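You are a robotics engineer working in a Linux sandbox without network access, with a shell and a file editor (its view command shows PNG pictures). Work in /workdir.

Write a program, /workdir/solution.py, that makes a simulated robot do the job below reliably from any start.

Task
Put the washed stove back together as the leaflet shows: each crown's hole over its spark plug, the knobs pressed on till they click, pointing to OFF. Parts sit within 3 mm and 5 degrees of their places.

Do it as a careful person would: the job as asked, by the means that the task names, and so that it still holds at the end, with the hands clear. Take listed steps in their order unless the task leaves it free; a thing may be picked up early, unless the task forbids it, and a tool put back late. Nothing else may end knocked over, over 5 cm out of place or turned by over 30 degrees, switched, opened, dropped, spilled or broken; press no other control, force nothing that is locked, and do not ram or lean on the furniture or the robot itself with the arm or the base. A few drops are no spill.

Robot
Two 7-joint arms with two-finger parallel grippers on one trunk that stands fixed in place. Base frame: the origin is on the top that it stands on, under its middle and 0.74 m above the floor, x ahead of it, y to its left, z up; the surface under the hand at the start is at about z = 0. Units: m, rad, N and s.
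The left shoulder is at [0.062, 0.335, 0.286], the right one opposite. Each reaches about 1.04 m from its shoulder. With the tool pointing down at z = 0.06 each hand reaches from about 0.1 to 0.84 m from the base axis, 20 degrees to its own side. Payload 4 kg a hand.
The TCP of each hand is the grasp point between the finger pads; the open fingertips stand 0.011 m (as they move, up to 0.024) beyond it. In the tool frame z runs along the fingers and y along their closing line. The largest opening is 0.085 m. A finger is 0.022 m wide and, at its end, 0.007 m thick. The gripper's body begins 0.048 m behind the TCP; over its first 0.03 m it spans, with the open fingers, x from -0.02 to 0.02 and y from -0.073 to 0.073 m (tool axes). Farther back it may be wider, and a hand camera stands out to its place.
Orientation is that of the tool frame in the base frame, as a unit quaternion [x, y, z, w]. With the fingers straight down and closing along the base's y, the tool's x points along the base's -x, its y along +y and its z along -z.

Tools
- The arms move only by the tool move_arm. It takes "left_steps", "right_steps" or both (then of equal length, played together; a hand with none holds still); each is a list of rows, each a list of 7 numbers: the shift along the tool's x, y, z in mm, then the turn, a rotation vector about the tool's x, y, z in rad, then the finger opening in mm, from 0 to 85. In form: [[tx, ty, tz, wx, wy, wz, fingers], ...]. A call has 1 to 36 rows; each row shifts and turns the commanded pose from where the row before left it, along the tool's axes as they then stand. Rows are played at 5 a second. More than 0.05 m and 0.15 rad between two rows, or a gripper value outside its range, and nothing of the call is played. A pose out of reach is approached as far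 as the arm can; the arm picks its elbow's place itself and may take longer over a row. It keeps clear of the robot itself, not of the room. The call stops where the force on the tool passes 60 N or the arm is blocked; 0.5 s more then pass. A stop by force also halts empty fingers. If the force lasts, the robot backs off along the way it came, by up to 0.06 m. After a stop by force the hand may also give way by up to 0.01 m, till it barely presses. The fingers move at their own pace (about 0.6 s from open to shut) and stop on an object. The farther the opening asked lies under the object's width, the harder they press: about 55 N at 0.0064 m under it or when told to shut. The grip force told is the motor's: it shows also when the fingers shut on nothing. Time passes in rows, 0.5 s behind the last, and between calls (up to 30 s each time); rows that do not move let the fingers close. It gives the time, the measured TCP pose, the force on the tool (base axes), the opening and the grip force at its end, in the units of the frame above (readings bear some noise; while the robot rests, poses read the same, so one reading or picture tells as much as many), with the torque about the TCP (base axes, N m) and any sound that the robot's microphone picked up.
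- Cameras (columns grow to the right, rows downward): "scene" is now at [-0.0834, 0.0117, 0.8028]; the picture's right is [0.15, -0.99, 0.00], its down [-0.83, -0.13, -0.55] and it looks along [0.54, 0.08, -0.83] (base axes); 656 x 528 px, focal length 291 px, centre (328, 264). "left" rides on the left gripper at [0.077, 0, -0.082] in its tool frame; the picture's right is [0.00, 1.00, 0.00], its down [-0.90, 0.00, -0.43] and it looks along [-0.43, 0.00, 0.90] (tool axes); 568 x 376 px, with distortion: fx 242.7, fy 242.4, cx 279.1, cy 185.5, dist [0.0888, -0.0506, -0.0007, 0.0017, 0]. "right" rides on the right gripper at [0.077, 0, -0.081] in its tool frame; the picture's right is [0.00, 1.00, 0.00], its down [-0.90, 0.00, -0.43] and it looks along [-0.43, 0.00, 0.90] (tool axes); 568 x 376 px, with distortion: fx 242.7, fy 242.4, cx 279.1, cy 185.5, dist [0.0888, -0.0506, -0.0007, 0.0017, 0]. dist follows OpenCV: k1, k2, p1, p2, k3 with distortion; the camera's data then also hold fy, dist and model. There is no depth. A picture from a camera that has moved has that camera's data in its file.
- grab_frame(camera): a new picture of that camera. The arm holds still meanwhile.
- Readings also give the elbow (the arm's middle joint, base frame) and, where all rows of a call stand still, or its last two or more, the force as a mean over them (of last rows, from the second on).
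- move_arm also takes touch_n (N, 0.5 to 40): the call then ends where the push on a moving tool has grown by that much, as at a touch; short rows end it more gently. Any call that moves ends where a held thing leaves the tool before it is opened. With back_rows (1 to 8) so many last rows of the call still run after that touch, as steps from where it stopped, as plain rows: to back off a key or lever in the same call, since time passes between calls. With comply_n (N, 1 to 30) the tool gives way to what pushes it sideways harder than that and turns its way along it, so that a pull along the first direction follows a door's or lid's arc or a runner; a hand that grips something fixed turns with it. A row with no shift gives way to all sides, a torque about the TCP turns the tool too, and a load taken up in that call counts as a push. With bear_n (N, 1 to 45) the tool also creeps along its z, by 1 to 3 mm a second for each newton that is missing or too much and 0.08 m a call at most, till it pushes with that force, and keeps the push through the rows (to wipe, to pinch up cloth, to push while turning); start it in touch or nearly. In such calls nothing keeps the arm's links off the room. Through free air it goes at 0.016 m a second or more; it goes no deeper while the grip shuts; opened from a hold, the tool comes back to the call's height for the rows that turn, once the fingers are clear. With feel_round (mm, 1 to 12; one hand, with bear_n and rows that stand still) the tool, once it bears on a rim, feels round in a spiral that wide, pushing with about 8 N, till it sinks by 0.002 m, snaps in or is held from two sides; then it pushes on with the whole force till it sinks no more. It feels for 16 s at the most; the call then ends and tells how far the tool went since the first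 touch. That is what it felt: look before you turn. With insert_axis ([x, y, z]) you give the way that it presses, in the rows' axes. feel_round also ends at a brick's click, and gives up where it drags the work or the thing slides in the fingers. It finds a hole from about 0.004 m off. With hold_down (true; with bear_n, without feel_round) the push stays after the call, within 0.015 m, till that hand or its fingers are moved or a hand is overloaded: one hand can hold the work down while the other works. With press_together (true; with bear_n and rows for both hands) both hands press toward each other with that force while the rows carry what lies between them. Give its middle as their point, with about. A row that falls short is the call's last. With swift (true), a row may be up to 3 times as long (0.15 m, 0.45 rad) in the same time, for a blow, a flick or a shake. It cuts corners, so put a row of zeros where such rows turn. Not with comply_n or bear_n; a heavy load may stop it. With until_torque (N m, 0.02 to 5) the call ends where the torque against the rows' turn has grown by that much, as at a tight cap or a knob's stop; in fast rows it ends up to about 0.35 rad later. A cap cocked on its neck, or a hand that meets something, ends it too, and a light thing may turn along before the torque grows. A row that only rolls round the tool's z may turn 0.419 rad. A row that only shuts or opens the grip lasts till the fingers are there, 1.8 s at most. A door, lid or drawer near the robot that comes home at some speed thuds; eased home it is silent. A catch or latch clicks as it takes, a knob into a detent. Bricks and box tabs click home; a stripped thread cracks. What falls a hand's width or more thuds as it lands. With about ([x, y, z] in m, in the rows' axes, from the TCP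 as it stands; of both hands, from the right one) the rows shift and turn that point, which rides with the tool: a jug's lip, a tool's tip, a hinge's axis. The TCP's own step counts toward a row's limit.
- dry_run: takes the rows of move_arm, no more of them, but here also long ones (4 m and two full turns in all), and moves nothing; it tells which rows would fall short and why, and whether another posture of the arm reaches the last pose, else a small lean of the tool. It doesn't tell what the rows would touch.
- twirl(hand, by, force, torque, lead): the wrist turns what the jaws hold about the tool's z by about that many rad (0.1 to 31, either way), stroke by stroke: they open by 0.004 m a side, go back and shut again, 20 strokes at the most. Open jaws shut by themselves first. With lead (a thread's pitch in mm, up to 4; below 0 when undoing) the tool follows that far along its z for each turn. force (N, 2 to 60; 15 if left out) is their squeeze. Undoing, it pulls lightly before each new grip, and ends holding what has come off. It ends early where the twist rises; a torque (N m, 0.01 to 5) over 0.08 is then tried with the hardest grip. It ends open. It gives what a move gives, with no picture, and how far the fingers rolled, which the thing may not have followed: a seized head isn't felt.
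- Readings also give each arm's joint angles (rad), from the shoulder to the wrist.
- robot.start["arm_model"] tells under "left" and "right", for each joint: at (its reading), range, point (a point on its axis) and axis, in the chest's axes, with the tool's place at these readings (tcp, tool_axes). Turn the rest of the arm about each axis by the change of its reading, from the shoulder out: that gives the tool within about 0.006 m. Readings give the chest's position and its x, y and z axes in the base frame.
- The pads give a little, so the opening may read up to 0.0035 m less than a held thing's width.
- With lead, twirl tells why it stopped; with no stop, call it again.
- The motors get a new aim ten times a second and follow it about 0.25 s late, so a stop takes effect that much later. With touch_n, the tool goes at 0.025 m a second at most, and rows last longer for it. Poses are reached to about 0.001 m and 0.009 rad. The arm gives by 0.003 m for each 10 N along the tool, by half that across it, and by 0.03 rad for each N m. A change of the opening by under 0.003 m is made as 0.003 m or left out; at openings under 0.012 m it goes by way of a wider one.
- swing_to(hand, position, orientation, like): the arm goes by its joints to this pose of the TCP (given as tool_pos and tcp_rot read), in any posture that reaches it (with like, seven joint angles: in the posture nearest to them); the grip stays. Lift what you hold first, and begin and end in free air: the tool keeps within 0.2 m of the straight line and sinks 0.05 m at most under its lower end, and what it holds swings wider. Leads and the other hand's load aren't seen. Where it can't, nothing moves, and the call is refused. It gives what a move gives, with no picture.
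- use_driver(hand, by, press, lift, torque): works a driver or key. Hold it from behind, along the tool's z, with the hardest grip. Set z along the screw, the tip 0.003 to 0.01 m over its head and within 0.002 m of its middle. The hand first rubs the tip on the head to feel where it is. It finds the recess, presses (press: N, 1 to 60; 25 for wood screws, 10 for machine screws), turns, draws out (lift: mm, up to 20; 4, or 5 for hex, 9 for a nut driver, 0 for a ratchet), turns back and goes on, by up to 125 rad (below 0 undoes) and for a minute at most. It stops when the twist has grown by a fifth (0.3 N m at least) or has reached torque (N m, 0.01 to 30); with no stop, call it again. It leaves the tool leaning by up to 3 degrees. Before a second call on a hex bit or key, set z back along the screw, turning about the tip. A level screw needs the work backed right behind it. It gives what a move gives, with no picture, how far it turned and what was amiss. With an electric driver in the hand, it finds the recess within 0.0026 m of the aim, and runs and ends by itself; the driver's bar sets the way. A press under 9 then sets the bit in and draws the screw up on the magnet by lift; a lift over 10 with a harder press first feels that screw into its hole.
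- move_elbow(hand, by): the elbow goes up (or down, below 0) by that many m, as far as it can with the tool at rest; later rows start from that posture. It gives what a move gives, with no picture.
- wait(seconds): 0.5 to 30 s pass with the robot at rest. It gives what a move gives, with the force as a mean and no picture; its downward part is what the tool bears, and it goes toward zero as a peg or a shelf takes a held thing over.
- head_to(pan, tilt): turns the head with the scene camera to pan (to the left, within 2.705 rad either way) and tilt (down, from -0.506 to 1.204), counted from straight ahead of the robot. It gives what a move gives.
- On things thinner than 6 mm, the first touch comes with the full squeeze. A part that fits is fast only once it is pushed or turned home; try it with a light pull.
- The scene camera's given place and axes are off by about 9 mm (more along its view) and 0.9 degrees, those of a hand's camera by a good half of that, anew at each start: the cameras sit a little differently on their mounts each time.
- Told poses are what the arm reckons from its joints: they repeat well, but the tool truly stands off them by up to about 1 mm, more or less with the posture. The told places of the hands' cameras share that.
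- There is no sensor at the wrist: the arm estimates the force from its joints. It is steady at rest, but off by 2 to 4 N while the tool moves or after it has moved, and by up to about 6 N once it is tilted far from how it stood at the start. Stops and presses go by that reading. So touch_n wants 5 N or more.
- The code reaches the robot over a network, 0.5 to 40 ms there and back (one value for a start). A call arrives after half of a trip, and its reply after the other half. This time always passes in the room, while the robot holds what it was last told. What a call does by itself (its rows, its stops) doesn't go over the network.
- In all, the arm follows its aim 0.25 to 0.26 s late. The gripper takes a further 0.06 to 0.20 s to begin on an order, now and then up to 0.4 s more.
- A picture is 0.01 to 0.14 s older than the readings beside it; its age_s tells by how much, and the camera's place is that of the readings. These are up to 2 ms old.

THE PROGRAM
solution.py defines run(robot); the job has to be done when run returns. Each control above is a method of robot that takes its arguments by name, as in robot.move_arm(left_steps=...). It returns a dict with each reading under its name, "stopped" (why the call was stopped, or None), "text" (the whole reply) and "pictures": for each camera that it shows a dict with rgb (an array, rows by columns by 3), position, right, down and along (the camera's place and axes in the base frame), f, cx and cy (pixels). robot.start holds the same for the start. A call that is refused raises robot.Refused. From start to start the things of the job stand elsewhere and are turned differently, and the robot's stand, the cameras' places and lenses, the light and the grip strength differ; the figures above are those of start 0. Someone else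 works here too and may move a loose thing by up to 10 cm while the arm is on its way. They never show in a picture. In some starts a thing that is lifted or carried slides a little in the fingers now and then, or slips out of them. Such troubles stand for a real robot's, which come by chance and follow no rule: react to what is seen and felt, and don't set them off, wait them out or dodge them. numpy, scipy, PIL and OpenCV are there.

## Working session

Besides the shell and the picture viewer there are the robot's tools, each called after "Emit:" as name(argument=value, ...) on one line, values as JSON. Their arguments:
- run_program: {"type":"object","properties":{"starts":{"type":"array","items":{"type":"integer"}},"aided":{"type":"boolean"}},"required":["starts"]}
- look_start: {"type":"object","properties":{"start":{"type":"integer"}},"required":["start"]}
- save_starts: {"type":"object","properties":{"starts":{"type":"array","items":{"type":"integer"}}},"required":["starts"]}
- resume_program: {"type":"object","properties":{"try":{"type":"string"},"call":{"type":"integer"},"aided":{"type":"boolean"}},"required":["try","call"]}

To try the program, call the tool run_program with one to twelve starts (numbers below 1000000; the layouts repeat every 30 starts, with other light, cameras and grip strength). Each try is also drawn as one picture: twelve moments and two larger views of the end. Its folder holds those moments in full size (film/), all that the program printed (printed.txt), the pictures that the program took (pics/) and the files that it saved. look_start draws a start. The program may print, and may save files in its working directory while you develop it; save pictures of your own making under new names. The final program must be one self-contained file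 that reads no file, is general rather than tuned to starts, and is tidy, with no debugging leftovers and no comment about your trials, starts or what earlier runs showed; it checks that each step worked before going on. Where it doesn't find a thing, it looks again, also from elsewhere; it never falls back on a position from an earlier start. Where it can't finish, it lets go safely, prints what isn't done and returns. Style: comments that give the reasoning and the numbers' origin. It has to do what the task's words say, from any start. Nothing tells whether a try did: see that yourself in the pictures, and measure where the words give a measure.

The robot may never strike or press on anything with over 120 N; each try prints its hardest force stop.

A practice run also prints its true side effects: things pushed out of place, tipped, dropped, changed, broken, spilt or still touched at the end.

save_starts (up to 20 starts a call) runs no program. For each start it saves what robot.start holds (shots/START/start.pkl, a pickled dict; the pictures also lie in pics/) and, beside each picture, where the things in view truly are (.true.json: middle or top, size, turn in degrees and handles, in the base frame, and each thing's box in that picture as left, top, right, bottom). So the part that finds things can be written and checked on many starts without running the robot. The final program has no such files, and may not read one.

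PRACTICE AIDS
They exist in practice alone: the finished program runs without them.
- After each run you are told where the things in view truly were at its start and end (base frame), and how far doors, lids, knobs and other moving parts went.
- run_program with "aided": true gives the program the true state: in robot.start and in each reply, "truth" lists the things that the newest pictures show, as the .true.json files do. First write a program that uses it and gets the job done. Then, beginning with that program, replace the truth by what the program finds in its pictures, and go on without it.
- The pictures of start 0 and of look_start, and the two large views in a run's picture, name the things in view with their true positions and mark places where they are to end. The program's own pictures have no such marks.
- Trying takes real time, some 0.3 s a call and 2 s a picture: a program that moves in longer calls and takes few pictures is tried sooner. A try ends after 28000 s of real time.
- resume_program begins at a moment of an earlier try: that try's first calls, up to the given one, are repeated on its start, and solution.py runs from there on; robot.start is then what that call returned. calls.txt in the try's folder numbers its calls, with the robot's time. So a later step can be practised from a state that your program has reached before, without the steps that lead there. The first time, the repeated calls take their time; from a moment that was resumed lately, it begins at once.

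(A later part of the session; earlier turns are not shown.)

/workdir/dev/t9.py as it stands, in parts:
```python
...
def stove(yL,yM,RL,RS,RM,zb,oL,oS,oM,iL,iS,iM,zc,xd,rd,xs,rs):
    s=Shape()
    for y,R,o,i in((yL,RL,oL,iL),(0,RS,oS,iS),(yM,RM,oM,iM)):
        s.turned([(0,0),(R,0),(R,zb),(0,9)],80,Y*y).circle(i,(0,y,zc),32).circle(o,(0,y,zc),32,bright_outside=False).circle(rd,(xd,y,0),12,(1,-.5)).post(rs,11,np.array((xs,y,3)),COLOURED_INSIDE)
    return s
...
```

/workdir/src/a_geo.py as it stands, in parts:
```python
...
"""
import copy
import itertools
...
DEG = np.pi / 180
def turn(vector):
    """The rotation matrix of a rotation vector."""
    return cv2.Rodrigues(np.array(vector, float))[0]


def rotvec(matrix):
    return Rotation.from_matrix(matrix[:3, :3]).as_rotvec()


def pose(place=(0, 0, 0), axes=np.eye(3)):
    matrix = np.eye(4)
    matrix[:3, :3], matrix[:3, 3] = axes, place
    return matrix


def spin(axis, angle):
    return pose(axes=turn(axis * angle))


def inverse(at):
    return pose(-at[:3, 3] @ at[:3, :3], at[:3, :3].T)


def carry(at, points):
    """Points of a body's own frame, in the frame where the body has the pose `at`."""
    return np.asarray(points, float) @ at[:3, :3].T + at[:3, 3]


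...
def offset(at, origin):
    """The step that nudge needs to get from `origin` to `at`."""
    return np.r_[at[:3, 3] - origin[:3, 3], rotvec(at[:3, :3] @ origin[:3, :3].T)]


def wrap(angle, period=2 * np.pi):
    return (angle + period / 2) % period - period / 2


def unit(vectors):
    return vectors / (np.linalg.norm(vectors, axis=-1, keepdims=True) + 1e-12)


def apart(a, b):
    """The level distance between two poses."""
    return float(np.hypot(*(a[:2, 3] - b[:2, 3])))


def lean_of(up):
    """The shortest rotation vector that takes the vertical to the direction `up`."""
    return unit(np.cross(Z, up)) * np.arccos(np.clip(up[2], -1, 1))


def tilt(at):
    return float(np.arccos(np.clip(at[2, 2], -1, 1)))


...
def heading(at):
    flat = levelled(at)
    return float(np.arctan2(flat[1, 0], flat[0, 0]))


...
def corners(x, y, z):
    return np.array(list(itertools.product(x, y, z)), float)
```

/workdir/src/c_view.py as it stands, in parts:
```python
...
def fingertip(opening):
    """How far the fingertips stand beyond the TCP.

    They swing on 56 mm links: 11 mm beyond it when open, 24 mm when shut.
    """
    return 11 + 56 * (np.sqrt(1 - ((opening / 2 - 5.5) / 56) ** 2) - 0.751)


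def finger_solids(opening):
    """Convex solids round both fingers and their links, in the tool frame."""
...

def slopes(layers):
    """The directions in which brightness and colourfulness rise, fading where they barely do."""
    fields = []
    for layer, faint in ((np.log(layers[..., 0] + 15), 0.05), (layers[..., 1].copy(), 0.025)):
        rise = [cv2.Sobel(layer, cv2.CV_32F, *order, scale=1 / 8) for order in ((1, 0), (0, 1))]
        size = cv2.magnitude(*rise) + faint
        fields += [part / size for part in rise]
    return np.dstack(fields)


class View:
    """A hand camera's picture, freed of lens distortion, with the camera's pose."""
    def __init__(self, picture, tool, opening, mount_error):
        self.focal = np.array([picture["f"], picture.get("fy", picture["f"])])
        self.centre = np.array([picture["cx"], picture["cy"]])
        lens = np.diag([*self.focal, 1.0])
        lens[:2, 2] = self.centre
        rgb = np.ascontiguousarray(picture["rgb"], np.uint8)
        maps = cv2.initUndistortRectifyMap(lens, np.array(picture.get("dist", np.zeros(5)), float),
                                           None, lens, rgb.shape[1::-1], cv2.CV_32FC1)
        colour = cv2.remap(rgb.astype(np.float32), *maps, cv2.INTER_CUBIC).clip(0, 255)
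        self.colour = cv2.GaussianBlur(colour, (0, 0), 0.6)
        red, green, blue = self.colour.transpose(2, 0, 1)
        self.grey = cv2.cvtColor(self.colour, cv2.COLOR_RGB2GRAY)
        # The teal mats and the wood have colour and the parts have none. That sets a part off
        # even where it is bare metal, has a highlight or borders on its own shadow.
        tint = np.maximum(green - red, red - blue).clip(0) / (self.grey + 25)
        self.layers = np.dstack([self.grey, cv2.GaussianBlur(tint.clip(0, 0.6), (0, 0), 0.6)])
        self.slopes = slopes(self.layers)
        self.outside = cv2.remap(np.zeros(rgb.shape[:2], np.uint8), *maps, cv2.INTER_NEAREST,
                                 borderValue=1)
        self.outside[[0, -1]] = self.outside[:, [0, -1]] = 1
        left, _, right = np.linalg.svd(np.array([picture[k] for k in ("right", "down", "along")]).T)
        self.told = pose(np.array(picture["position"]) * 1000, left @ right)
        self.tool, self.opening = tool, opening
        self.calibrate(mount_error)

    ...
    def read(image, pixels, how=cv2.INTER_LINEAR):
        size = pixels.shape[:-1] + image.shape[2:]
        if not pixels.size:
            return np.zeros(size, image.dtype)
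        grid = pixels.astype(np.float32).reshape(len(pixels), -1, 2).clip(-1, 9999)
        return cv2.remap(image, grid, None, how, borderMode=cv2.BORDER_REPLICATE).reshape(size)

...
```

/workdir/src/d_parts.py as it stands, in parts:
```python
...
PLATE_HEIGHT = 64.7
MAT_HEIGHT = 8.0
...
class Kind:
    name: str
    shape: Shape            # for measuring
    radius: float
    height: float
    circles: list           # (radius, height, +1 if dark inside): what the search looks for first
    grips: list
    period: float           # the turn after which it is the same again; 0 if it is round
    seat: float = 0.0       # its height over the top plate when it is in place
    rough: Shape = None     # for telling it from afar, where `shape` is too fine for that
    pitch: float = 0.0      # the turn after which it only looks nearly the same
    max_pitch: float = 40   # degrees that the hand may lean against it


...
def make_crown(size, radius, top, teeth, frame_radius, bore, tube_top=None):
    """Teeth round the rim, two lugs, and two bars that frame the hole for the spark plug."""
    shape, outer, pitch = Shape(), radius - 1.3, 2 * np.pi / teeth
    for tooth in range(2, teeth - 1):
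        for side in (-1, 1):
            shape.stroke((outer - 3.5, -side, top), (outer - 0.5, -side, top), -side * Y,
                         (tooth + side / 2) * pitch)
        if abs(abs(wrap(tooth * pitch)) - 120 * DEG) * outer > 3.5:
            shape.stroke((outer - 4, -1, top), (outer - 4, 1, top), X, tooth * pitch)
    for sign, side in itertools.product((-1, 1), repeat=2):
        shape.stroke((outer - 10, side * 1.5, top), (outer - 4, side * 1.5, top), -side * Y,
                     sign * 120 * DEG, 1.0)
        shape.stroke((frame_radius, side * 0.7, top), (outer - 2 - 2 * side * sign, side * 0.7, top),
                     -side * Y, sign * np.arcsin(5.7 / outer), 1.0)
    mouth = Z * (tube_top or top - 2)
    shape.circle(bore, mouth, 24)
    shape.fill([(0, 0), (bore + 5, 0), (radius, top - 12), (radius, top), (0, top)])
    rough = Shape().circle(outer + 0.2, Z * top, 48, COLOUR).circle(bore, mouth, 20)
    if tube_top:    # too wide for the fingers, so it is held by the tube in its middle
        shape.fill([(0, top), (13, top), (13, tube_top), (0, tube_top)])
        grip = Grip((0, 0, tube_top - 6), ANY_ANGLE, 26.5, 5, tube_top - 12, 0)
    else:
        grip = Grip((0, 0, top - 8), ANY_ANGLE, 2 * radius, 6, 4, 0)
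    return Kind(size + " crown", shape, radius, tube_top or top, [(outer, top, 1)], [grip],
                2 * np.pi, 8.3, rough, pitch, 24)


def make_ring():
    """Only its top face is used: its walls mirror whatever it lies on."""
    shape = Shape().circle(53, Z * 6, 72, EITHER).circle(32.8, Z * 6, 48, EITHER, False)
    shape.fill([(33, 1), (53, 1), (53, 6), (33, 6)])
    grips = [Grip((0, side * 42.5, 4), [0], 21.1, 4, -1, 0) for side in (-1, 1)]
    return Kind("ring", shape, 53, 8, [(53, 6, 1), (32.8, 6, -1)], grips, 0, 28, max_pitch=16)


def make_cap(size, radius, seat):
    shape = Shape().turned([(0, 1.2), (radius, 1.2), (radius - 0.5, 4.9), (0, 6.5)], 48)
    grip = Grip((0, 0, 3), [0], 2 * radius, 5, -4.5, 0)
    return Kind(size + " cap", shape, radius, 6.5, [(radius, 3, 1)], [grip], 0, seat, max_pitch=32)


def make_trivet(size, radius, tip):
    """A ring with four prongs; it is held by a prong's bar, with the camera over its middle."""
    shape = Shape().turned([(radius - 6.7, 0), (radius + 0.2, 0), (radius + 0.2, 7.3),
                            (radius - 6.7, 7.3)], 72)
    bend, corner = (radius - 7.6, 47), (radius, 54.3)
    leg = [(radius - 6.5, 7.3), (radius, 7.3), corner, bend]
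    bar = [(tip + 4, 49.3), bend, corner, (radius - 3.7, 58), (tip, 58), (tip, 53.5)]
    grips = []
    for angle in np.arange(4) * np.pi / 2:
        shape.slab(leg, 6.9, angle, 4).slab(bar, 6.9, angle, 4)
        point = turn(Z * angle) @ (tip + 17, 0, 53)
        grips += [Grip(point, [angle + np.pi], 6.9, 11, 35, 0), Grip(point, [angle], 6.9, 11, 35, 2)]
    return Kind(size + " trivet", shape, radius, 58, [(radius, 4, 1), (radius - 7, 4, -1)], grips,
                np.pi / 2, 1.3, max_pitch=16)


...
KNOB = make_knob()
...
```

```bash
cd /workdir; cut -c1-420 runs/007_start6/printed.txt | head -8; cat runs/007_start6/calls.txt | cut -c1-200; cat dev/plugs.py; ls runs/007_start6 runs/007_start6/pics; cat runs/006_start0/printed.txt | cut -c1-400 | tail -42 | grep -v '^      '
```

```text
wall 1798437964.37522
[[0, 0, -50, 0, 0, 0, 85]] 0.19849896430969238 ['stopped', 'text', 'every row is in reach', 'truth', 'pictures'] {'stopped': None, 'text': 'every row is in reach', 'every row is in reach': ''}
[[0, 0, -50, 0, 0, 0, 85], [-900, 0, 0, 0, 0, 0, 85], [900, 0, 0, 0, 0, 0, 85]] 0.5883724689483643 ['stopped', 'text', 'right hand would fall short', 'truth', 'pictures'] {'stopped': None, 'text': 'right hand would fall short: row 2, 3 (row 2: joint 6, 7 at its end (1 is at the shoulder); short by 0.711 m and 0.0 rad; another posture of the arm reaches the last pose)', 'right hand would fall short': 'row 2, 3 (row 2:
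[[0, 0, 0, 0, 0, 3.0, 85], [0, 0, 0, 0, 0, 3.0, 85]] 0.808363676071167 ['stopped', 'text', 'right hand would fall short', 'truth', 'pictures'] {'stopped': None, 'text': 'right hand would fall short: row 1, 2 (row 1: joint 6, 7 at its end (1 is at the shoulder); short by 0.002 m and 1.972 rad; another posture of the arm reaches the last pose)', 'right hand would fall short': 'row 1, 2 (row 1: joint 6, 7 at its end (1 
[[0, 0, 0, 0, 0, -3.0, 85], [0, 0, 0, 0, 0, -3.0, 85]] 0.21107077598571777 ['stopped', 'text', 'every row is in reach', 'truth', 'pictures'] {'stopped': None, 'text': 'every row is in reach', 'every row is in reach': ''}
[[0, 0, 200, 0, 0, 0, 85], [300, 0, 0, 0, 0, 0, 85]] 0.44051098823547363 ['stopped', 'text', 'right hand would fall short', 'truth', 'pictures'] {'stopped': None, 'text': 'right hand would fall short: row 2 (row 2: joint 4 at its end (1 is at the shoulder); short by 0.068 m and 0.0 rad; no clear posture reaches the last pose from here; it does with the tool turned by [0.0, 0.262, 0.0] rad about the base axes)', 'righ
left 11.04935336112976 7.9 None ([-26.0, 8.0, 4.0, 96.0, -1.0, 77.0, 1.0], [0.378, 0.5077, 0.3199], [0.1111, 0.36, 0.702]) 1, 0.0]
right_gripper_width: 0.0851
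1 0.1 s dry_run
2 0.1 s dry_run
3 0.1 s dry_run
4 0.2 s dry_run
5 0.2 s dry_run
6 7.9 s swing_to
7 16.3 s swing_to
8 17.2 s move_elbow
9 17.2 s grab_frame
10 27.8 s wait
import sys; sys.path.insert(0,'dev')
from off import *
from geo2 import slab
ims=[]
for s in range(0,30):
    c=Cam(loadpic(f'shots/{s}/pics/000_left.png')); t=[x for x in json.load(open(f'shots/{s}/pics/000_scene.true.json'))['things'] if x['name']=='table stove'][0]
    R=Rot.from_rotvec([0,0,np.radians(t['yaw']+90)]).as_matrix(); o=np.array([*t['centre'][:2],0.08])+R@[0.0,-0.01,0]
    ims.append(slab(c,o,R@[0,-1,0],R@[-1,0,0],0.21,0.13,0.00125))
cv2.imwrite('m2.png',np.vstack([np.hstack(ims[i:i+5]) for i in range(0,30,5)]))
runs/007_start6:
calls.txt
film
film.png
pics
printed.txt
solution.py

runs/007_start6/pics:
000_left.json
000_left.png
000_right.json
000_right.png
000_scene.json
000_scene.png
011_left.json
011_left.png
===== stove knob
down      r t278.1 at [ 256.  -398.1   83. ] yaw -268 err [-1.  -0.1 40.1] [ 0.2  0.3 -0.2] F [0.1, 1.3, 0.4] w 0.0296 q [-1.3, 0.9, -1.5, 2.5, 1.2, 1.0, -2.6] ['right hand out of reach, approached as far as the arm can: row 1 (row 1: joint 4 at its end (1 is at the shoulder); short by 0.011 m and 0.0 rad)']
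shut      r t279.6 at [ 256.  -398.2   82.9] yaw -268 err [ 0.  -0.1 -0.1] [-0. -0.  0.] F [0.0, 1.3, 0.5] w 0.0 q [-1.3, 0.9, -1.5, 2.5, 1.2, 1.0, -2.6] 
lift      r t281.0 at [ 255.8 -398.2  113.1] yaw -268 err [-0.2 -0.1  0.1] [-0.1 -0.1  0. ] F [-0.1, 0.7, -0.1] w 0.0 q [-1.4, 0.8, -1.6, 2.5, 1.0, 1.0, -2.5] 
hover     r t286.3 at [268.   78.5 146.1] yaw -179 err [-0.3 -0.1 -0.3] [-0.3  0.1  0. ] F [1.3, -0.5, 1.8] w 0.0 q [0.4, 0.9, -1.3, 1.7, 0.9, 1.3, -1.9] 
set       r t291.3 at [268.4  78.4 103.8] yaw -179 err [ 0.1 -0.2  4.4] [-0.3  0.   0. ] F [-0.6, 0.1, 2.4] w 0.0 q [0.4, 1.0, -1.2, 1.7, 1.0, 1.2, -1.9] ["stopped in row 15 (right hand): the force on the tool changed by as much as was asked; the commanded pose now lies on the row's line, as far along as the tool got"]
   above seat 2.4
press     r t294.1 at [268.2  78.4 103.7] yaw -179 err [-0.2  0.  -0.1] [ 0.2 -0.3 -0. ] F [-0.9, -7.4, 29.3] w 0.0 q [0.4, 1.0, -1.2, 1.7, 1.0, 1.2, -1.9] 
   above seat 2.3
open      r t296.0 at [268.4  78.6 103.7] yaw -179 err [0.2 0.2 0. ] [-0.   0.  -0.1] F [0.0, -0.1, 1.1] w 0.0299 q [0.4, 1.0, -1.2, 1.7, 1.0, 1.2, -1.9] 
   TRUTH [-232.2  293.3  -50.5] 163.0 0 [0.0, 0.027]
   TRUTH [ -61.8 -483.8  -42.5] -68.0 0 [0.008, 0.035]
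   TRUTH [-147.7 -476.3  -42.5] -179.0 0 [0.008, 0.035]
===== stove knob
down      r t306.7 at [ 342.9 -404.    42.1] yaw -157 err [-0.1  0.  -0.8] [0.  0.  0.1] F [1.2, 0.5, 2.3] w 0.0299 q [-1.1, 1.4, -1.7, 2.3, 1.4, 1.6, -0.8] 
shut      r t308.2 at [ 342.9 -403.9   42. ] yaw -157 err [-0.1  0.1 -0.9] [0.  0.  0.1] F [1.3, 0.4, 2.3] w 0.0129 q [-1.1, 1.4, -1.7, 2.3, 1.4, 1.6, -0.8] 
lift      r t309.8 at [ 343.  -404.    72.2] yaw -157 err [ 0.   0.  -0.7] [0.  0.  0.1] F [1.3, 0.3, 0.0] w 0.0129 q [-1.1, 1.4, -1.8, 2.3, 1.3, 1.6, -0.8] 
hover     r t314.9 at [270.8 -42.3 146. ] yaw -179 err [ 0.4  0.1 -0.4] [-0.1 -0.3  0.1] F [1.0, 0.7, 1.0] w 0.0129 q [0.1, 0.8, -1.4, 2.0, 0.9, 1.1, -1.9] 
set       r t319.9 at [270.4 -41.8 103.3] yaw -179 err [-0.   0.6  3.9] [0. 0. 0.] F [-0.8, 1.2, 2.7] w 0.0129 q [0.1, 0.9, -1.3, 2.1, 1.0, 1.1, -1.9] ["stopped in row 15 (right hand): the force on the tool changed by as much as was asked; the commanded pose now lies on the row's line, as far along as the tool got"]
   above seat 1.9
press     r t322.7 at [269.9 -41.4 102.2] yaw -179 err [-0.5  0.4 -1.1] [-0.1 -0.   0.1] F [-4.0, -3.2, 30.2] w 0.0129 q [0.1, 0.9, -1.3, 2.1, 1.0, 1.1, -1.9] ['heard: snap']
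   above seat 0.8
open      r t324.2 at [269.9 -41.5 102.2] yaw -179 err [ 0.  -0.1  0. ] [ 0.  -0.  -0.1] F [0.7, 0.7, 1.5] w 0.0299 q [0.1, 0.9, -1.3, 2.1, 1.0, 1.0, -1.9] 
   TRUTH [-232.2  293.3  -50.5] 163.0 0 [0.0, 0.027]
   TRUTH [-128.4 -119.6   17.5] -90.0 0 [0.068, 0.095]
   TRUTH [-147.7 -476.3  -42.5] -179.0 0 [0.008, 0.035]
```

```bash
cd /workdir; cat dev/mont.py; ls runs/006_start0/pics/*.png | sed 's/.*\///;s/.png//' | tr '\n' ' '
```

```text
import sys,cv2,numpy as np
# usage: mont.py out cols scale rot files...
out,cols,sc,rot=sys.argv[1],int(sys.argv[2]),float(sys.argv[3]),int(sys.argv[4])
ims=[]
for f in sys.argv[5:]:
    im=cv2.imread(f)
    if rot: im=im[::-1,::-1].copy()
    im=cv2.resize(im,None,fx=sc,fy=sc,interpolation=cv2.INTER_CUBIC if sc>1 else cv2.INTER_AREA)
    cv2.putText(im,f.split('/')[-1][:-4],(4,14),0,0.5,(0,0,255),1)
    ims.append(im)
h=max(i.shape[0] for i in ims);w=max(i.shape[1] for i in ims)
ims=[cv2.copyMakeBorder(i,0,h-i.shape[0],0,w-i.shape[1],0) for i in ims]
while len(ims)%cols: ims.append(np.zeros_like(ims[0]))
cv2.imwrite(out,np.vstack([np.hstack(ims[i:i+cols]) for i in range(0,len(ims),cols)]))
000_left 000_right 000_scene 006_left 010_left 012_left 015_left 018_left 020_left 022_left 026_left 028_left 033_right 037_right 039_right 043_right 045_right 047_right 050_right 053_right 055_right 059_right 063_right 065_right 069_right 071_right 073_right 076_right 079_right 081_right 086_left 090_left 092_left 096_left 098_left 100_left 103_left 106_left 108_left 112_left 116_left 118_left 121_left 124_left 126_left 128_left 132_left 134_left 139_right 142_right 144_right 148_right 150_right 152_right 154_right 158_right 160_right 163_right 167_right 169_right 172_right 174_right 177_right 179_right 182_right 184_right 188_right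 191_right 193_right 197_right 199_right 201_right 203_right 206_right 208_right 212_right 215_right 217_right 220_right 223_right 225_right 227_right 230_right 232_right 237_left 240_left 242_left 245_left 247_left 250_left 252_left 255_left 257_left 260_left 264_left 266_left 269_left 271_left 273_left 276_left 278_left 281_left 283_left 288_right 291_right 293_right 296_right 298_right 300_right 302_right 305_right 308_right 310_right 313_right 316_right 319_right 322_right 324_right 326_right 328_right 330_right 333_right 336_right 
```

```bash
cd /workdir/runs/006_start0/pics; python3 ../../../dev/mont.py /workdir/m.png 3 1 1 $(for n in 018 026 045 053 055 124 132 150 158 199 206 247 255 326 333; do ls ${n}_*.png; done)
```

```text
(no output)
```

View /workdir/m.png

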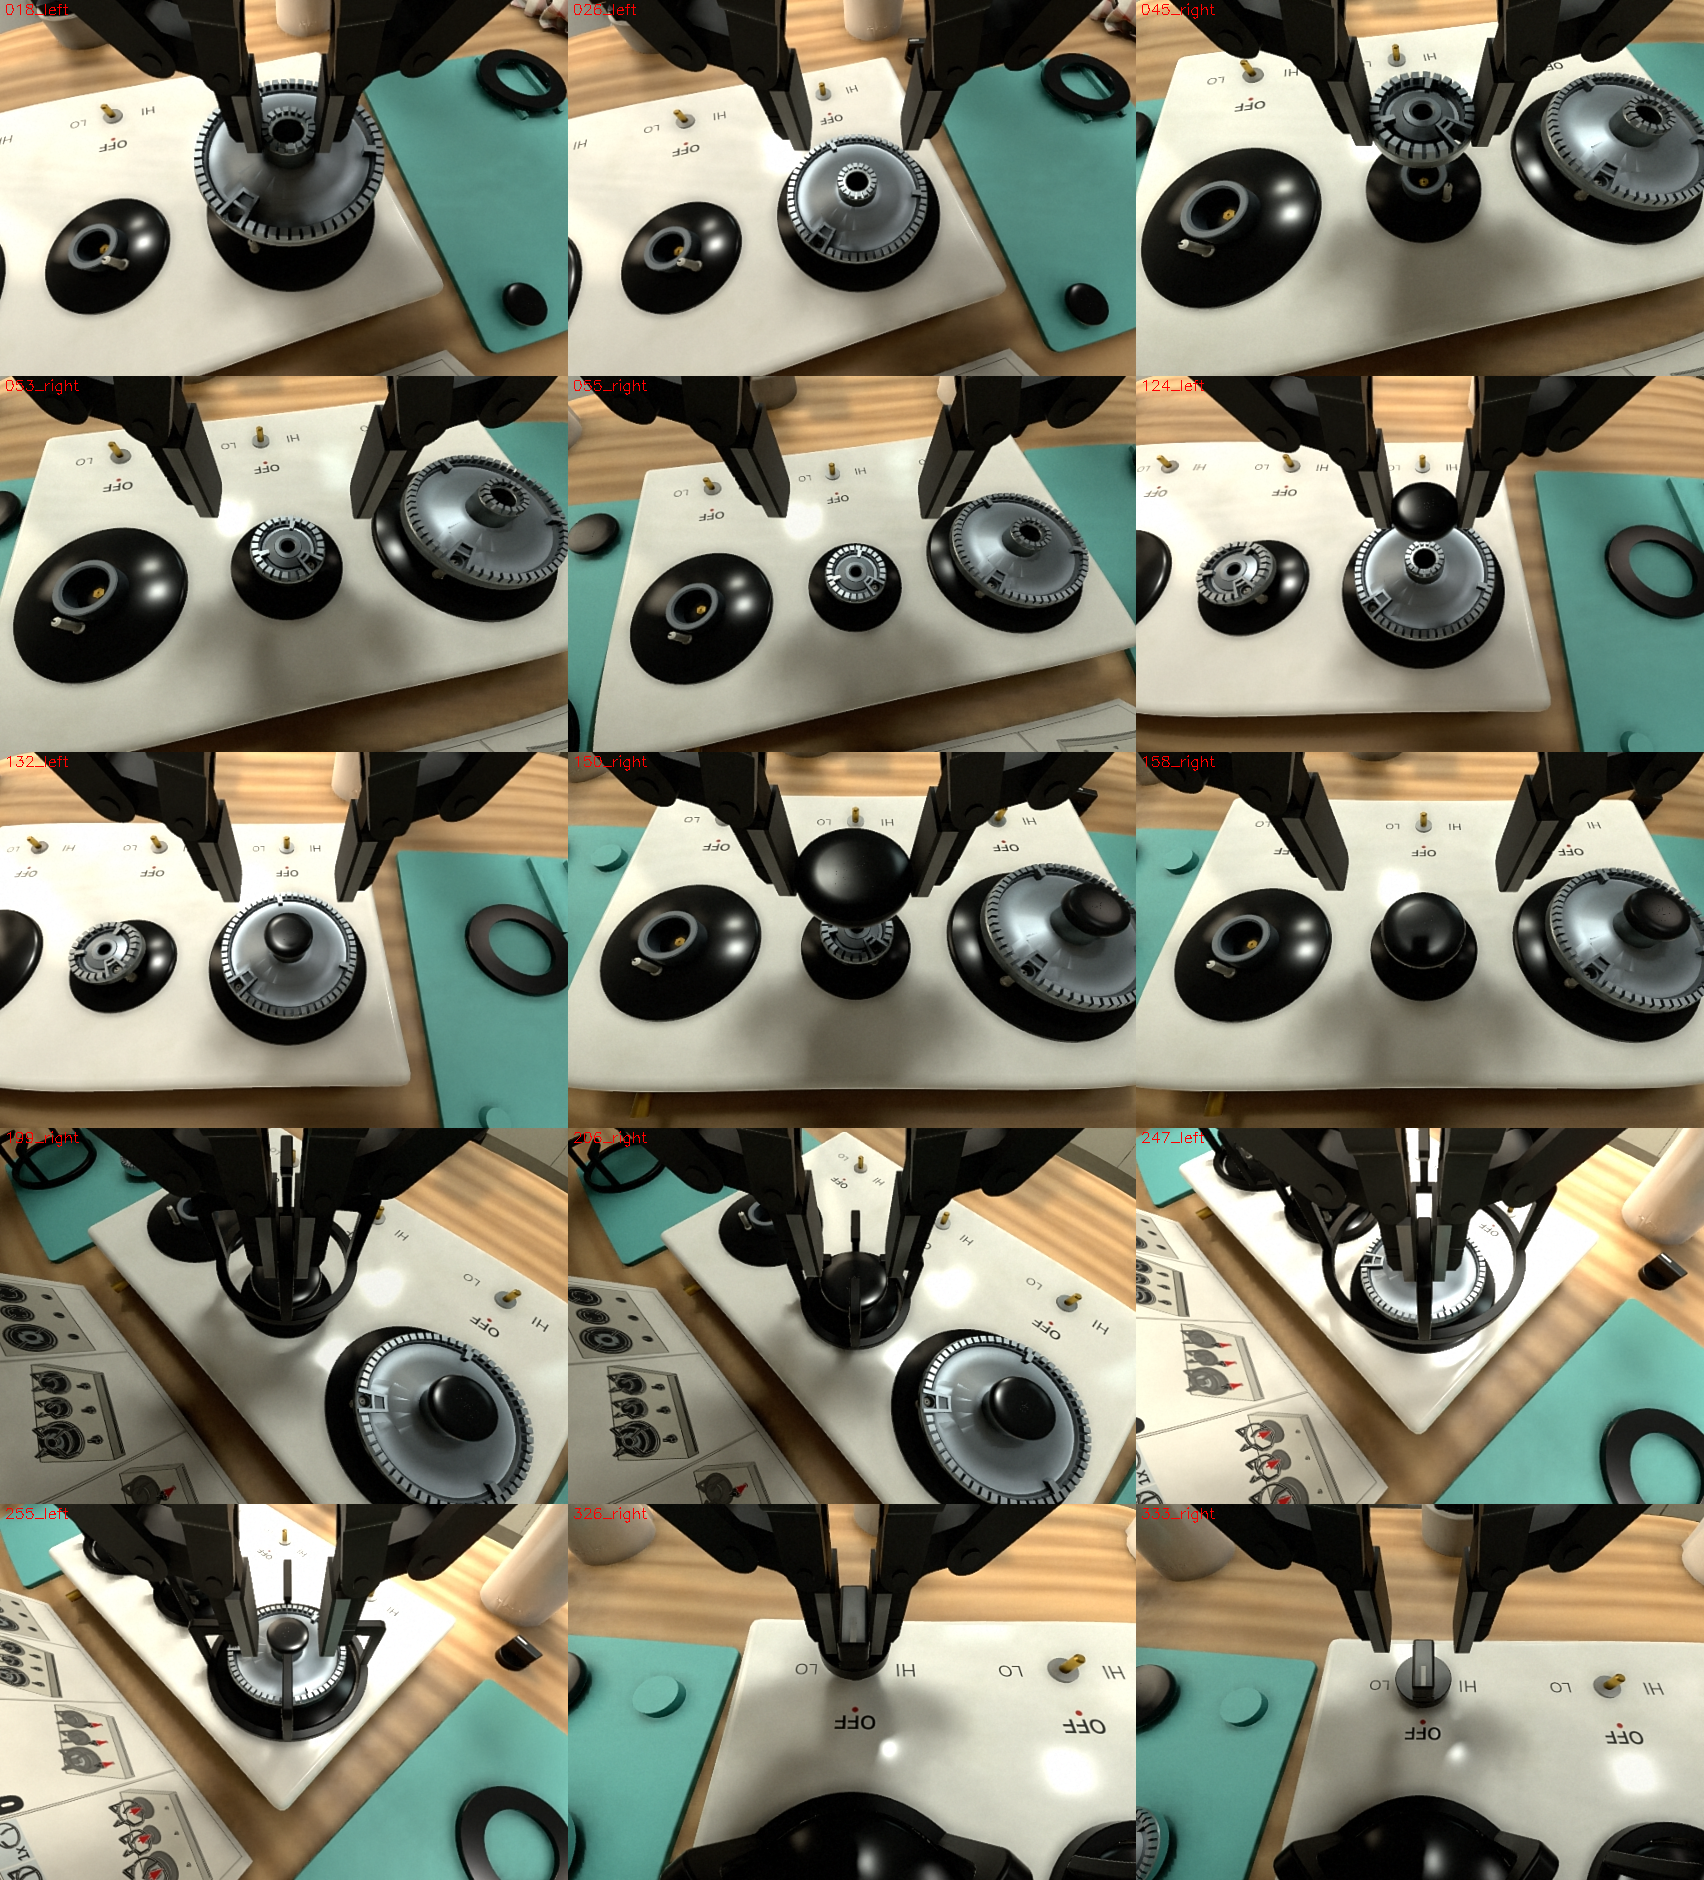

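```bash
cd /workdir; cat > src/f_arm.py <<'E'
# ------------------------------------------------------------------------------------ the arms

DOWN = np.diag([-1.0, 1.0, -1.0])   # the tool's axes when it points straight down at heading 0
OPEN = 85.0
UPPER_ARM, FOREARM, WRIST = 420.5, 314.5, 309.5     # from joint to joint, by the arm's model
SHOULDER = np.array([62.0, 335.0, 286.0])


class Setback(Exception):
    """Something did not go as planned; the step has to be begun again with a fresh look."""


def raised(at, by):
    return pose(Z * by) @ at


class Arm:
    """One arm with its hand camera.

    Every call starts from the measured pose. That way nothing is left over from a call that was
    stopped or that crept, where the commanded pose is not known.
    """

    def __init__(self, robot, name, side):
        self.robot, self.name, self.side = robot, name, side
        self.shoulder = SHOULDER * (1, side, 1)
        self.opening, self.mount_error = OPEN, np.eye(4)
        self._read(robot.start)
        self.mount = inverse(self.tool) @ camera_pose(robot.start["pictures"][name])
        # Out to its own side, where it is in the way of neither the other arm nor the stove.
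        self.rest = self.tool_at([side * 0.5, 360, 250, 0, 0, 0])

    def _read(self, reply):
        axes = Rotation.from_quat(reply[self.name + "_tcp_rot"]).as_matrix()
        self.tool = pose(np.array(reply[self.name + "_tool_pos"]) * 1000, axes)
        self.width = reply[self.name + "_gripper_width"] * 1000
        self.elbow_height = reply[self.name + "_elbow"][2] * 1000

    def stance(self, tool):
        """A tool pose as the arm has to take it.

        That is the wrist's bearing and level distance from the shoulder, the TCP's height, and
        the tool's lean (2 numbers) and roll against that bearing. At roll 0 the camera is on
        the outer side, and the last joint is in the middle of its range.
        """
        out = tool[:3, 3] - WRIST * tool[:3, 2] - self.shoulder
        bearing = np.arctan2(out[1], out[0])
        hand = pose(axes=turn(-Z * bearing) @ tool[:3, :3] @ DOWN)
        return np.r_[bearing, np.hypot(*out[:2]), tool[2, 3], lean_of(hand[:3, 2])[:2],
                     wrap(heading(hand) - np.pi)]

    def tool_at(self, stance):
        bearing, reach, height, *lean, roll = stance
        axes = turn(Z * bearing) @ turn((*lean, 0)) @ turn(Z * (roll + np.pi)) @ DOWN
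        place = self.shoulder + turn(Z * bearing) @ X * reach + WRIST * axes[:, 2]
        return pose((*place[:2], height), axes)

    def elbow_up(self, tool):
        """The wrist's place and the elbow's highest place for it, both from the shoulder."""
        wrist = tool[:3, 3] - WRIST * tool[:3, 2] - self.shoulder
        span = np.linalg.norm(wrist)
        along = (span ** 2 + UPPER_ARM ** 2 - FOREARM ** 2) / (2 * span)
        upward = unit(Z - wrist * wrist[2] / span ** 2)
        return wrist, wrist / span * along + upward * np.sqrt(max(UPPER_ARM ** 2 - along ** 2, 0))

    def strain(self, tool):
        """How awkward it is to work at a pose and 70 mm over it; infinite if out of reach.

        The elbow's range keeps the wrist between 252 and 730 mm from the shoulder, the last
        joint ends at 175 degrees, and a wrist that is nearly straight has to spin for every move.
        """
        _, reach, _, _, _, roll = self.stance(tool)
        wrist, elbow = self.elbow_up(tool)
        near, far = np.hypot(reach, max(wrist[2], 0)), np.hypot(reach, wrist[2] + 70)
        if near < 257 or far > 715 or abs(roll) > 145 * DEG:
            return np.inf
        inward = np.cross(unit(wrist - elbow), tool[:3, 2]) @ unit(np.cross(Z, wrist))
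        return ((roll / (90 * DEG)) ** 2 + max(270 - near, 0) / 8 + max(far - 660, 0) / 25
                + max(0.2 - inward, 0) * 10)

    def route(self, stops, step, swing):
        """Poses through the stops, at most `step` mm and `swing` rad apart.

        They run evenly in the stance, so they pass round the arm's foot and never carry the
        last joint over its end.
        """
        poses = []
        for start, end in zip(stops, stops[1:]):
            first, last = self.stance(start), self.stance(end)
            probe = [self.tool_at(stance) for stance in np.linspace(first, last, 9)]
            moves = np.array([offset(b, a) for a, b in zip(probe, probe[1:])]).reshape(-1, 2, 3)
            count = int(8 * (np.linalg.norm(moves, axis=2) / (step, swing)).max()) + 1
            poses += [self.tool_at(stance) for stance in np.linspace(first, last, count + 1)[1:]]
        return poses

    def _rows(self, poses):
        moves = [inverse(a) @ b for a, b in zip([self.tool, *poses], poses)]
        return [[*map(float, move[:3, 3]), *map(float, rotvec(move)), float(self.opening)]
                for move in moves]

    def can_reach(self, *stops):
        rows = self._rows(self.route([self.tool, *stops], 150, 0.6))
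        reply = self.robot.dry_run(**{self.name + "_steps": rows[:36]})
        return "fall short" not in reply["text"]

    def play(self, poses, **options):
        """Goes through the poses, one a row, and gives the last reply."""
        rows = self._rows(poses)
        for first in range(0, len(rows), 36):
            reply = self.robot.move_arm(**{self.name + "_steps": rows[first:first + 36]}, **options)
            self._read(reply)
            if "left the tool" in reply["text"]:
                raise Setback("it slipped out of the fingers")
            if reply["stopped"] or "out of reach" in reply["text"]:
                break
        return reply

    def glide(self, *stops, step=45, swing=0.14):
        """Moves through free air; a last row at rest lets the arm settle for a picture."""
        reply = self.play(self.route([self.tool, *stops], step, swing) + [stops[-1]])
        if reply["stopped"] or np.linalg.norm(offset(self.tool, stops[-1]) / MISSED) > 1:
            raise Setback(f"the {self.name} arm fell short")

    def feel(self, stops, step, force):
        """Moves slowly through the stops until the hand touches; tells whether it did."""
        return bool(self.play(self.route([self.tool, *stops], step, 0.03), touch_n=force)["stopped"])

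    def grip(self, opening):
        self.opening = opening
        self.play([self.tool] * 2)

    def lift_elbow(self):
        """The elbow swings out near a joint's end and stays there, so it is put up again."""
        sunk = self.shoulder[2] + self.elbow_up(self.tool)[1][2] - self.elbow_height
        if sunk > 35:
            self._read(self.robot.move_elbow(hand=self.name, by=round(sunk / 1000, 3)))

    def unwind(self):
        """Goes to rest by its joints, into the plain posture that `stance` takes for granted.

        Such a swing may stray by 200 mm and sink by 50, so it is made well above the leaflet.
        """
        lift = max(400 - self.tool[2, 3], 0)
        self.play([raised(self.tool, by) for by in np.linspace(0, lift, int(lift / 45) + 2)[1:]])
        high = raised(self.rest, 130)
        try:
            self._read(self.robot.swing_to(
                hand=self.name, position=(high[:3, 3] / 1000).tolist(),
                orientation=Rotation.from_matrix(high[:3, :3]).as_quat().tolist(),
                like=[-0.5, 0.1, 0.0, 1.6, 0.0, 1.4, 0.0]))
        except self.robot.Refused:
            self.play(self.route([self.tool, high], 45, 0.14))

    def look(self):
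        picture = self.robot.grab_frame(camera=self.name)["pictures"][self.name]
        self.tool = camera_pose(picture) @ inverse(self.mount)
        return View(picture, self.tool, self.width, self.mount_error)


E
python3 - <<'E'
import re
p='/workdir/src/f_arm.py'; s=open(p).read()
s=s.replace("SHOULDER = np.array([62.0, 335.0, 286.0])\n","SHOULDER = np.array([62.0, 335.0, 286.0])\nMISSED = np.repeat([6.0, 3 * DEG], 3)               # well over what a move is normally off by\n")
open(p,'w').write(s)
p='/workdir/src/c_view.py'; s=open(p).read()
s=s.replace('''        left, _, right = np.linalg.svd(np.array([picture[k] for k in ("right", "down", "along")]).T)
        self.told = pose(np.array(picture["position"]) * 1000, left @ right)
        self.tool, self.opening = tool, opening
''','''        self.told, self.tool, self.opening = camera_pose(picture), tool, opening
''')
s=s.replace('''def slopes(layers):''','''def camera_pose(picture):
    left, _, right = np.linalg.svd(np.array([picture[k] for k in ("right", "down", "along")]).T)
    return pose(np.array(picture["position"]) * 1000, left @ right)


def slopes(layers):''')
open(p,'w').write(s)
p='/workdir/src/d_parts.py'; s=open(p).read()
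s=s.replace('''    max_pitch: float = 40   # degrees that the hand may lean against it
''','''    hover: float = 30.0     # from this high over its seat it touches nothing, even if it has slid
''')
s=s.replace("2 * np.pi, 8.3, rough, pitch, 24)","2 * np.pi, 8.3, rough, pitch)").replace(", 0, 28, max_pitch=16)",", 0, 28)").replace(", max_pitch=32)",")").replace("1.3, max_pitch=16)","1.3, hover=45)")
open(p,'w').write(s)
E
cat > src/g_plan.py <<'E'
# ------------------------------------------------------------------------------------- planning

# What stands round the stove, in its frame. The leaflet leans back from just behind the stove
# to the wall; it is taken a little too large, since it isn't placed alike every time.
STOVE_BODY = corners((-165, 100), (-200, 225), (-PLATE_HEIGHT, 0))
LEAFLET = [corners((105 + 10 * i, 370), (-215, 240), (-PLATE_HEIGHT, 19.3 * i - 50)) for i in range(15)]
WALL = corners((370, 900), (-1500, 1500), (-PLATE_HEIGHT, 900))
RAIL_HEIGHT = 17.0      # the rails and stands on the mats; they aren't looked for
SPARE = 14.0            # how much wider than a part the fingers open for it


def cloud(solids):
    """The solids' corners, and points on the lines between them."""
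    points = [a + (b - a) * share
              for solid in solids for a, b in itertools.combinations(solid, 2)
              for share in np.linspace(0, 1, int(np.linalg.norm(b - a) / 12) + 2)]
    return np.unique(np.round(np.array(points) / 3), axis=0) * 3


@functools.cache
def hand_cloud(opening):
    """Points on the finger pads, and on the rest of the hand, in the tool frame."""
    fingers = finger_solids(opening)
    housing = corners((-38, 38), (-40, 40), (-150, -75))
    wrist = corners((-48, 80), (-50, 50), (-260, -150))
    camera = carry(pose((77, 0, -82), turn(Y * -0.445)), corners((-16, 16), (-16, 16), (-60, 3)))
    return cloud(fingers[:4]), cloud([*fingers[4:], housing, wrist, camera])


class Terrain:
    """How high things stand over the table, once grown by 3 mm to each side and once by 12."""

    CELL, CELLS, CORNER = 3.0, (700, 500), np.array([-450.0, -1050.0])

    def __init__(self, bodies):
        top = np.full(self.CELLS, -100, np.float32)
        solids = [carry(at, solid) for solids, at in bodies for solid in solids]
        for solid in sorted(solids, key=lambda solid: solid[:, 2].max()):
            cv2.fillConvexPoly(top, cv2.convexHull(self._cells(solid)), float(solid[:, 2].max()))
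        self.tops = np.dstack([cv2.dilate(top, cv2.getStructuringElement(cv2.MORPH_ELLIPSE, (n, n)))
                               for n in (3, 9)])

    def _cells(self, points):
        return ((points[:, :2] - self.CORNER) / self.CELL).round().astype(np.int32)

    def clearance(self, points, floor=-100):
        """How far the points could sink, by the close map and by the wide one."""
        columns, rows = self._cells(points).clip(0, np.array(self.CELLS[::-1]) - 1).T
        return (points[:, 2:] - np.maximum(self.tops[rows, columns], floor)).min(0)


# A hold is a grip with the tool's pose in the part's frame. A goal is a pose to bring a part to,
# with the place on the stove that it fills, or None if it is only put down to be taken anew.
Hold = namedtuple("Hold", "tool width pitch cost")
Goal = namedtuple("Goal", "pose place cost")
Plan = namedtuple("Plan", "cost arm hold start goal")


def holds(kind, on_stand):
    """Each grip, with the hand upright or leaning about its closing line.

    Near an arm's foot only a leaning hand reaches down. Its pads still lie flat on the part,
    but one corner hangs lower, so the part is taken nearer to that corner.
    """
    for grip, degrees in itertools.product(kind.grips, range(-40, 41, 8)):
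        pitch, aside = degrees * DEG, np.clip(degrees / 5, -6, 6)
        room = grip.point[2] - max(grip.lowest, -np.inf if on_stand else 0.8)
        depth = min(grip.depth, (room - (11 - abs(aside)) * abs(np.sin(pitch))) / np.cos(pitch))
        between_pads = pose((-aside, 0, fingertip(grip.width) - depth))
        cost = grip.cost + (grip.depth - depth) / 3 + (degrees / 16) ** 2
        for angle in grip.angles if depth > -1 else []:
            axes = turn(Z * (angle + np.pi)) @ DOWN @ turn(Y * pitch)
            yield Hold(pose(grip.point, axes) @ inverse(between_pads), grip.width, degrees, cost)


def alike(at, period):
    """The poses in which a part with this period is the same as in `at`."""
    return [at @ spin(Z, angle) for angle in np.arange(0, 2 * np.pi - 1e-3, period or 15 * DEG)]


def effort(arm, hold, at, terrain, with_pads):
    """The cost of having the open hand on a part; infinite if it doesn't get there."""
    tool = at @ hold.tool
    cost = arm.strain(tool)
    if cost == np.inf:
        return cost
    pads, rest = hand_cloud(round(hold.width + SPARE))
    close, wide = terrain.clearance(carry(tool, rest), RAIL_HEIGHT)
    if with_pads:
        close, wide = np.minimum((close, wide), terrain.clearance(carry(tool, pads)))
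    return np.inf if close < 0 else cost + np.clip((5 - wide) / 3, 0, 3)


def plans(arms, kind, at, goals, terrain):
    """The ways to bring a part to one of the goals without letting go, the easiest first."""
    on_stand = MAT_HEIGHT + 4 < at[2, 3] < RAIL_HEIGHT + 3 and tilt(at) < 3 * DEG
    takes = []
    for hold, arm in itertools.product(holds(kind, on_stand), arms):
        costs = [(effort(arm, hold, start, terrain, True), start)
                 for start in ([at] if kind.period else alike(at, 0))]
        cost, start = min(costs, key=lambda entry: entry[0])
        takes.append(Plan(cost + hold.cost, arm, hold, start, None))
    found = []
    for take in sorted(takes, key=lambda take: take.cost)[:2500 // len(goals)]:
        # A leaning hand sees less of what it holds, and presses a knob on less straight.
        aiming = (3 if kind is KNOB else 0.7) * (take.hold.pitch / 16) ** 2
        for goal in goals if take.cost < np.inf else []:
            cost = effort(take.arm, take.hold, goal.pose, terrain, False) + goal.cost
            found.append(take._replace(cost=take.cost + cost + aiming * bool(goal.place), goal=goal))
    return sorted((plan for plan in found if plan.cost < np.inf), key=lambda plan: plan.cost)


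E
sed -i 's/^import copy$/import copy\nimport functools/' src/a_geo.py; python3 --version
```

```text
Python 3.13.15
```

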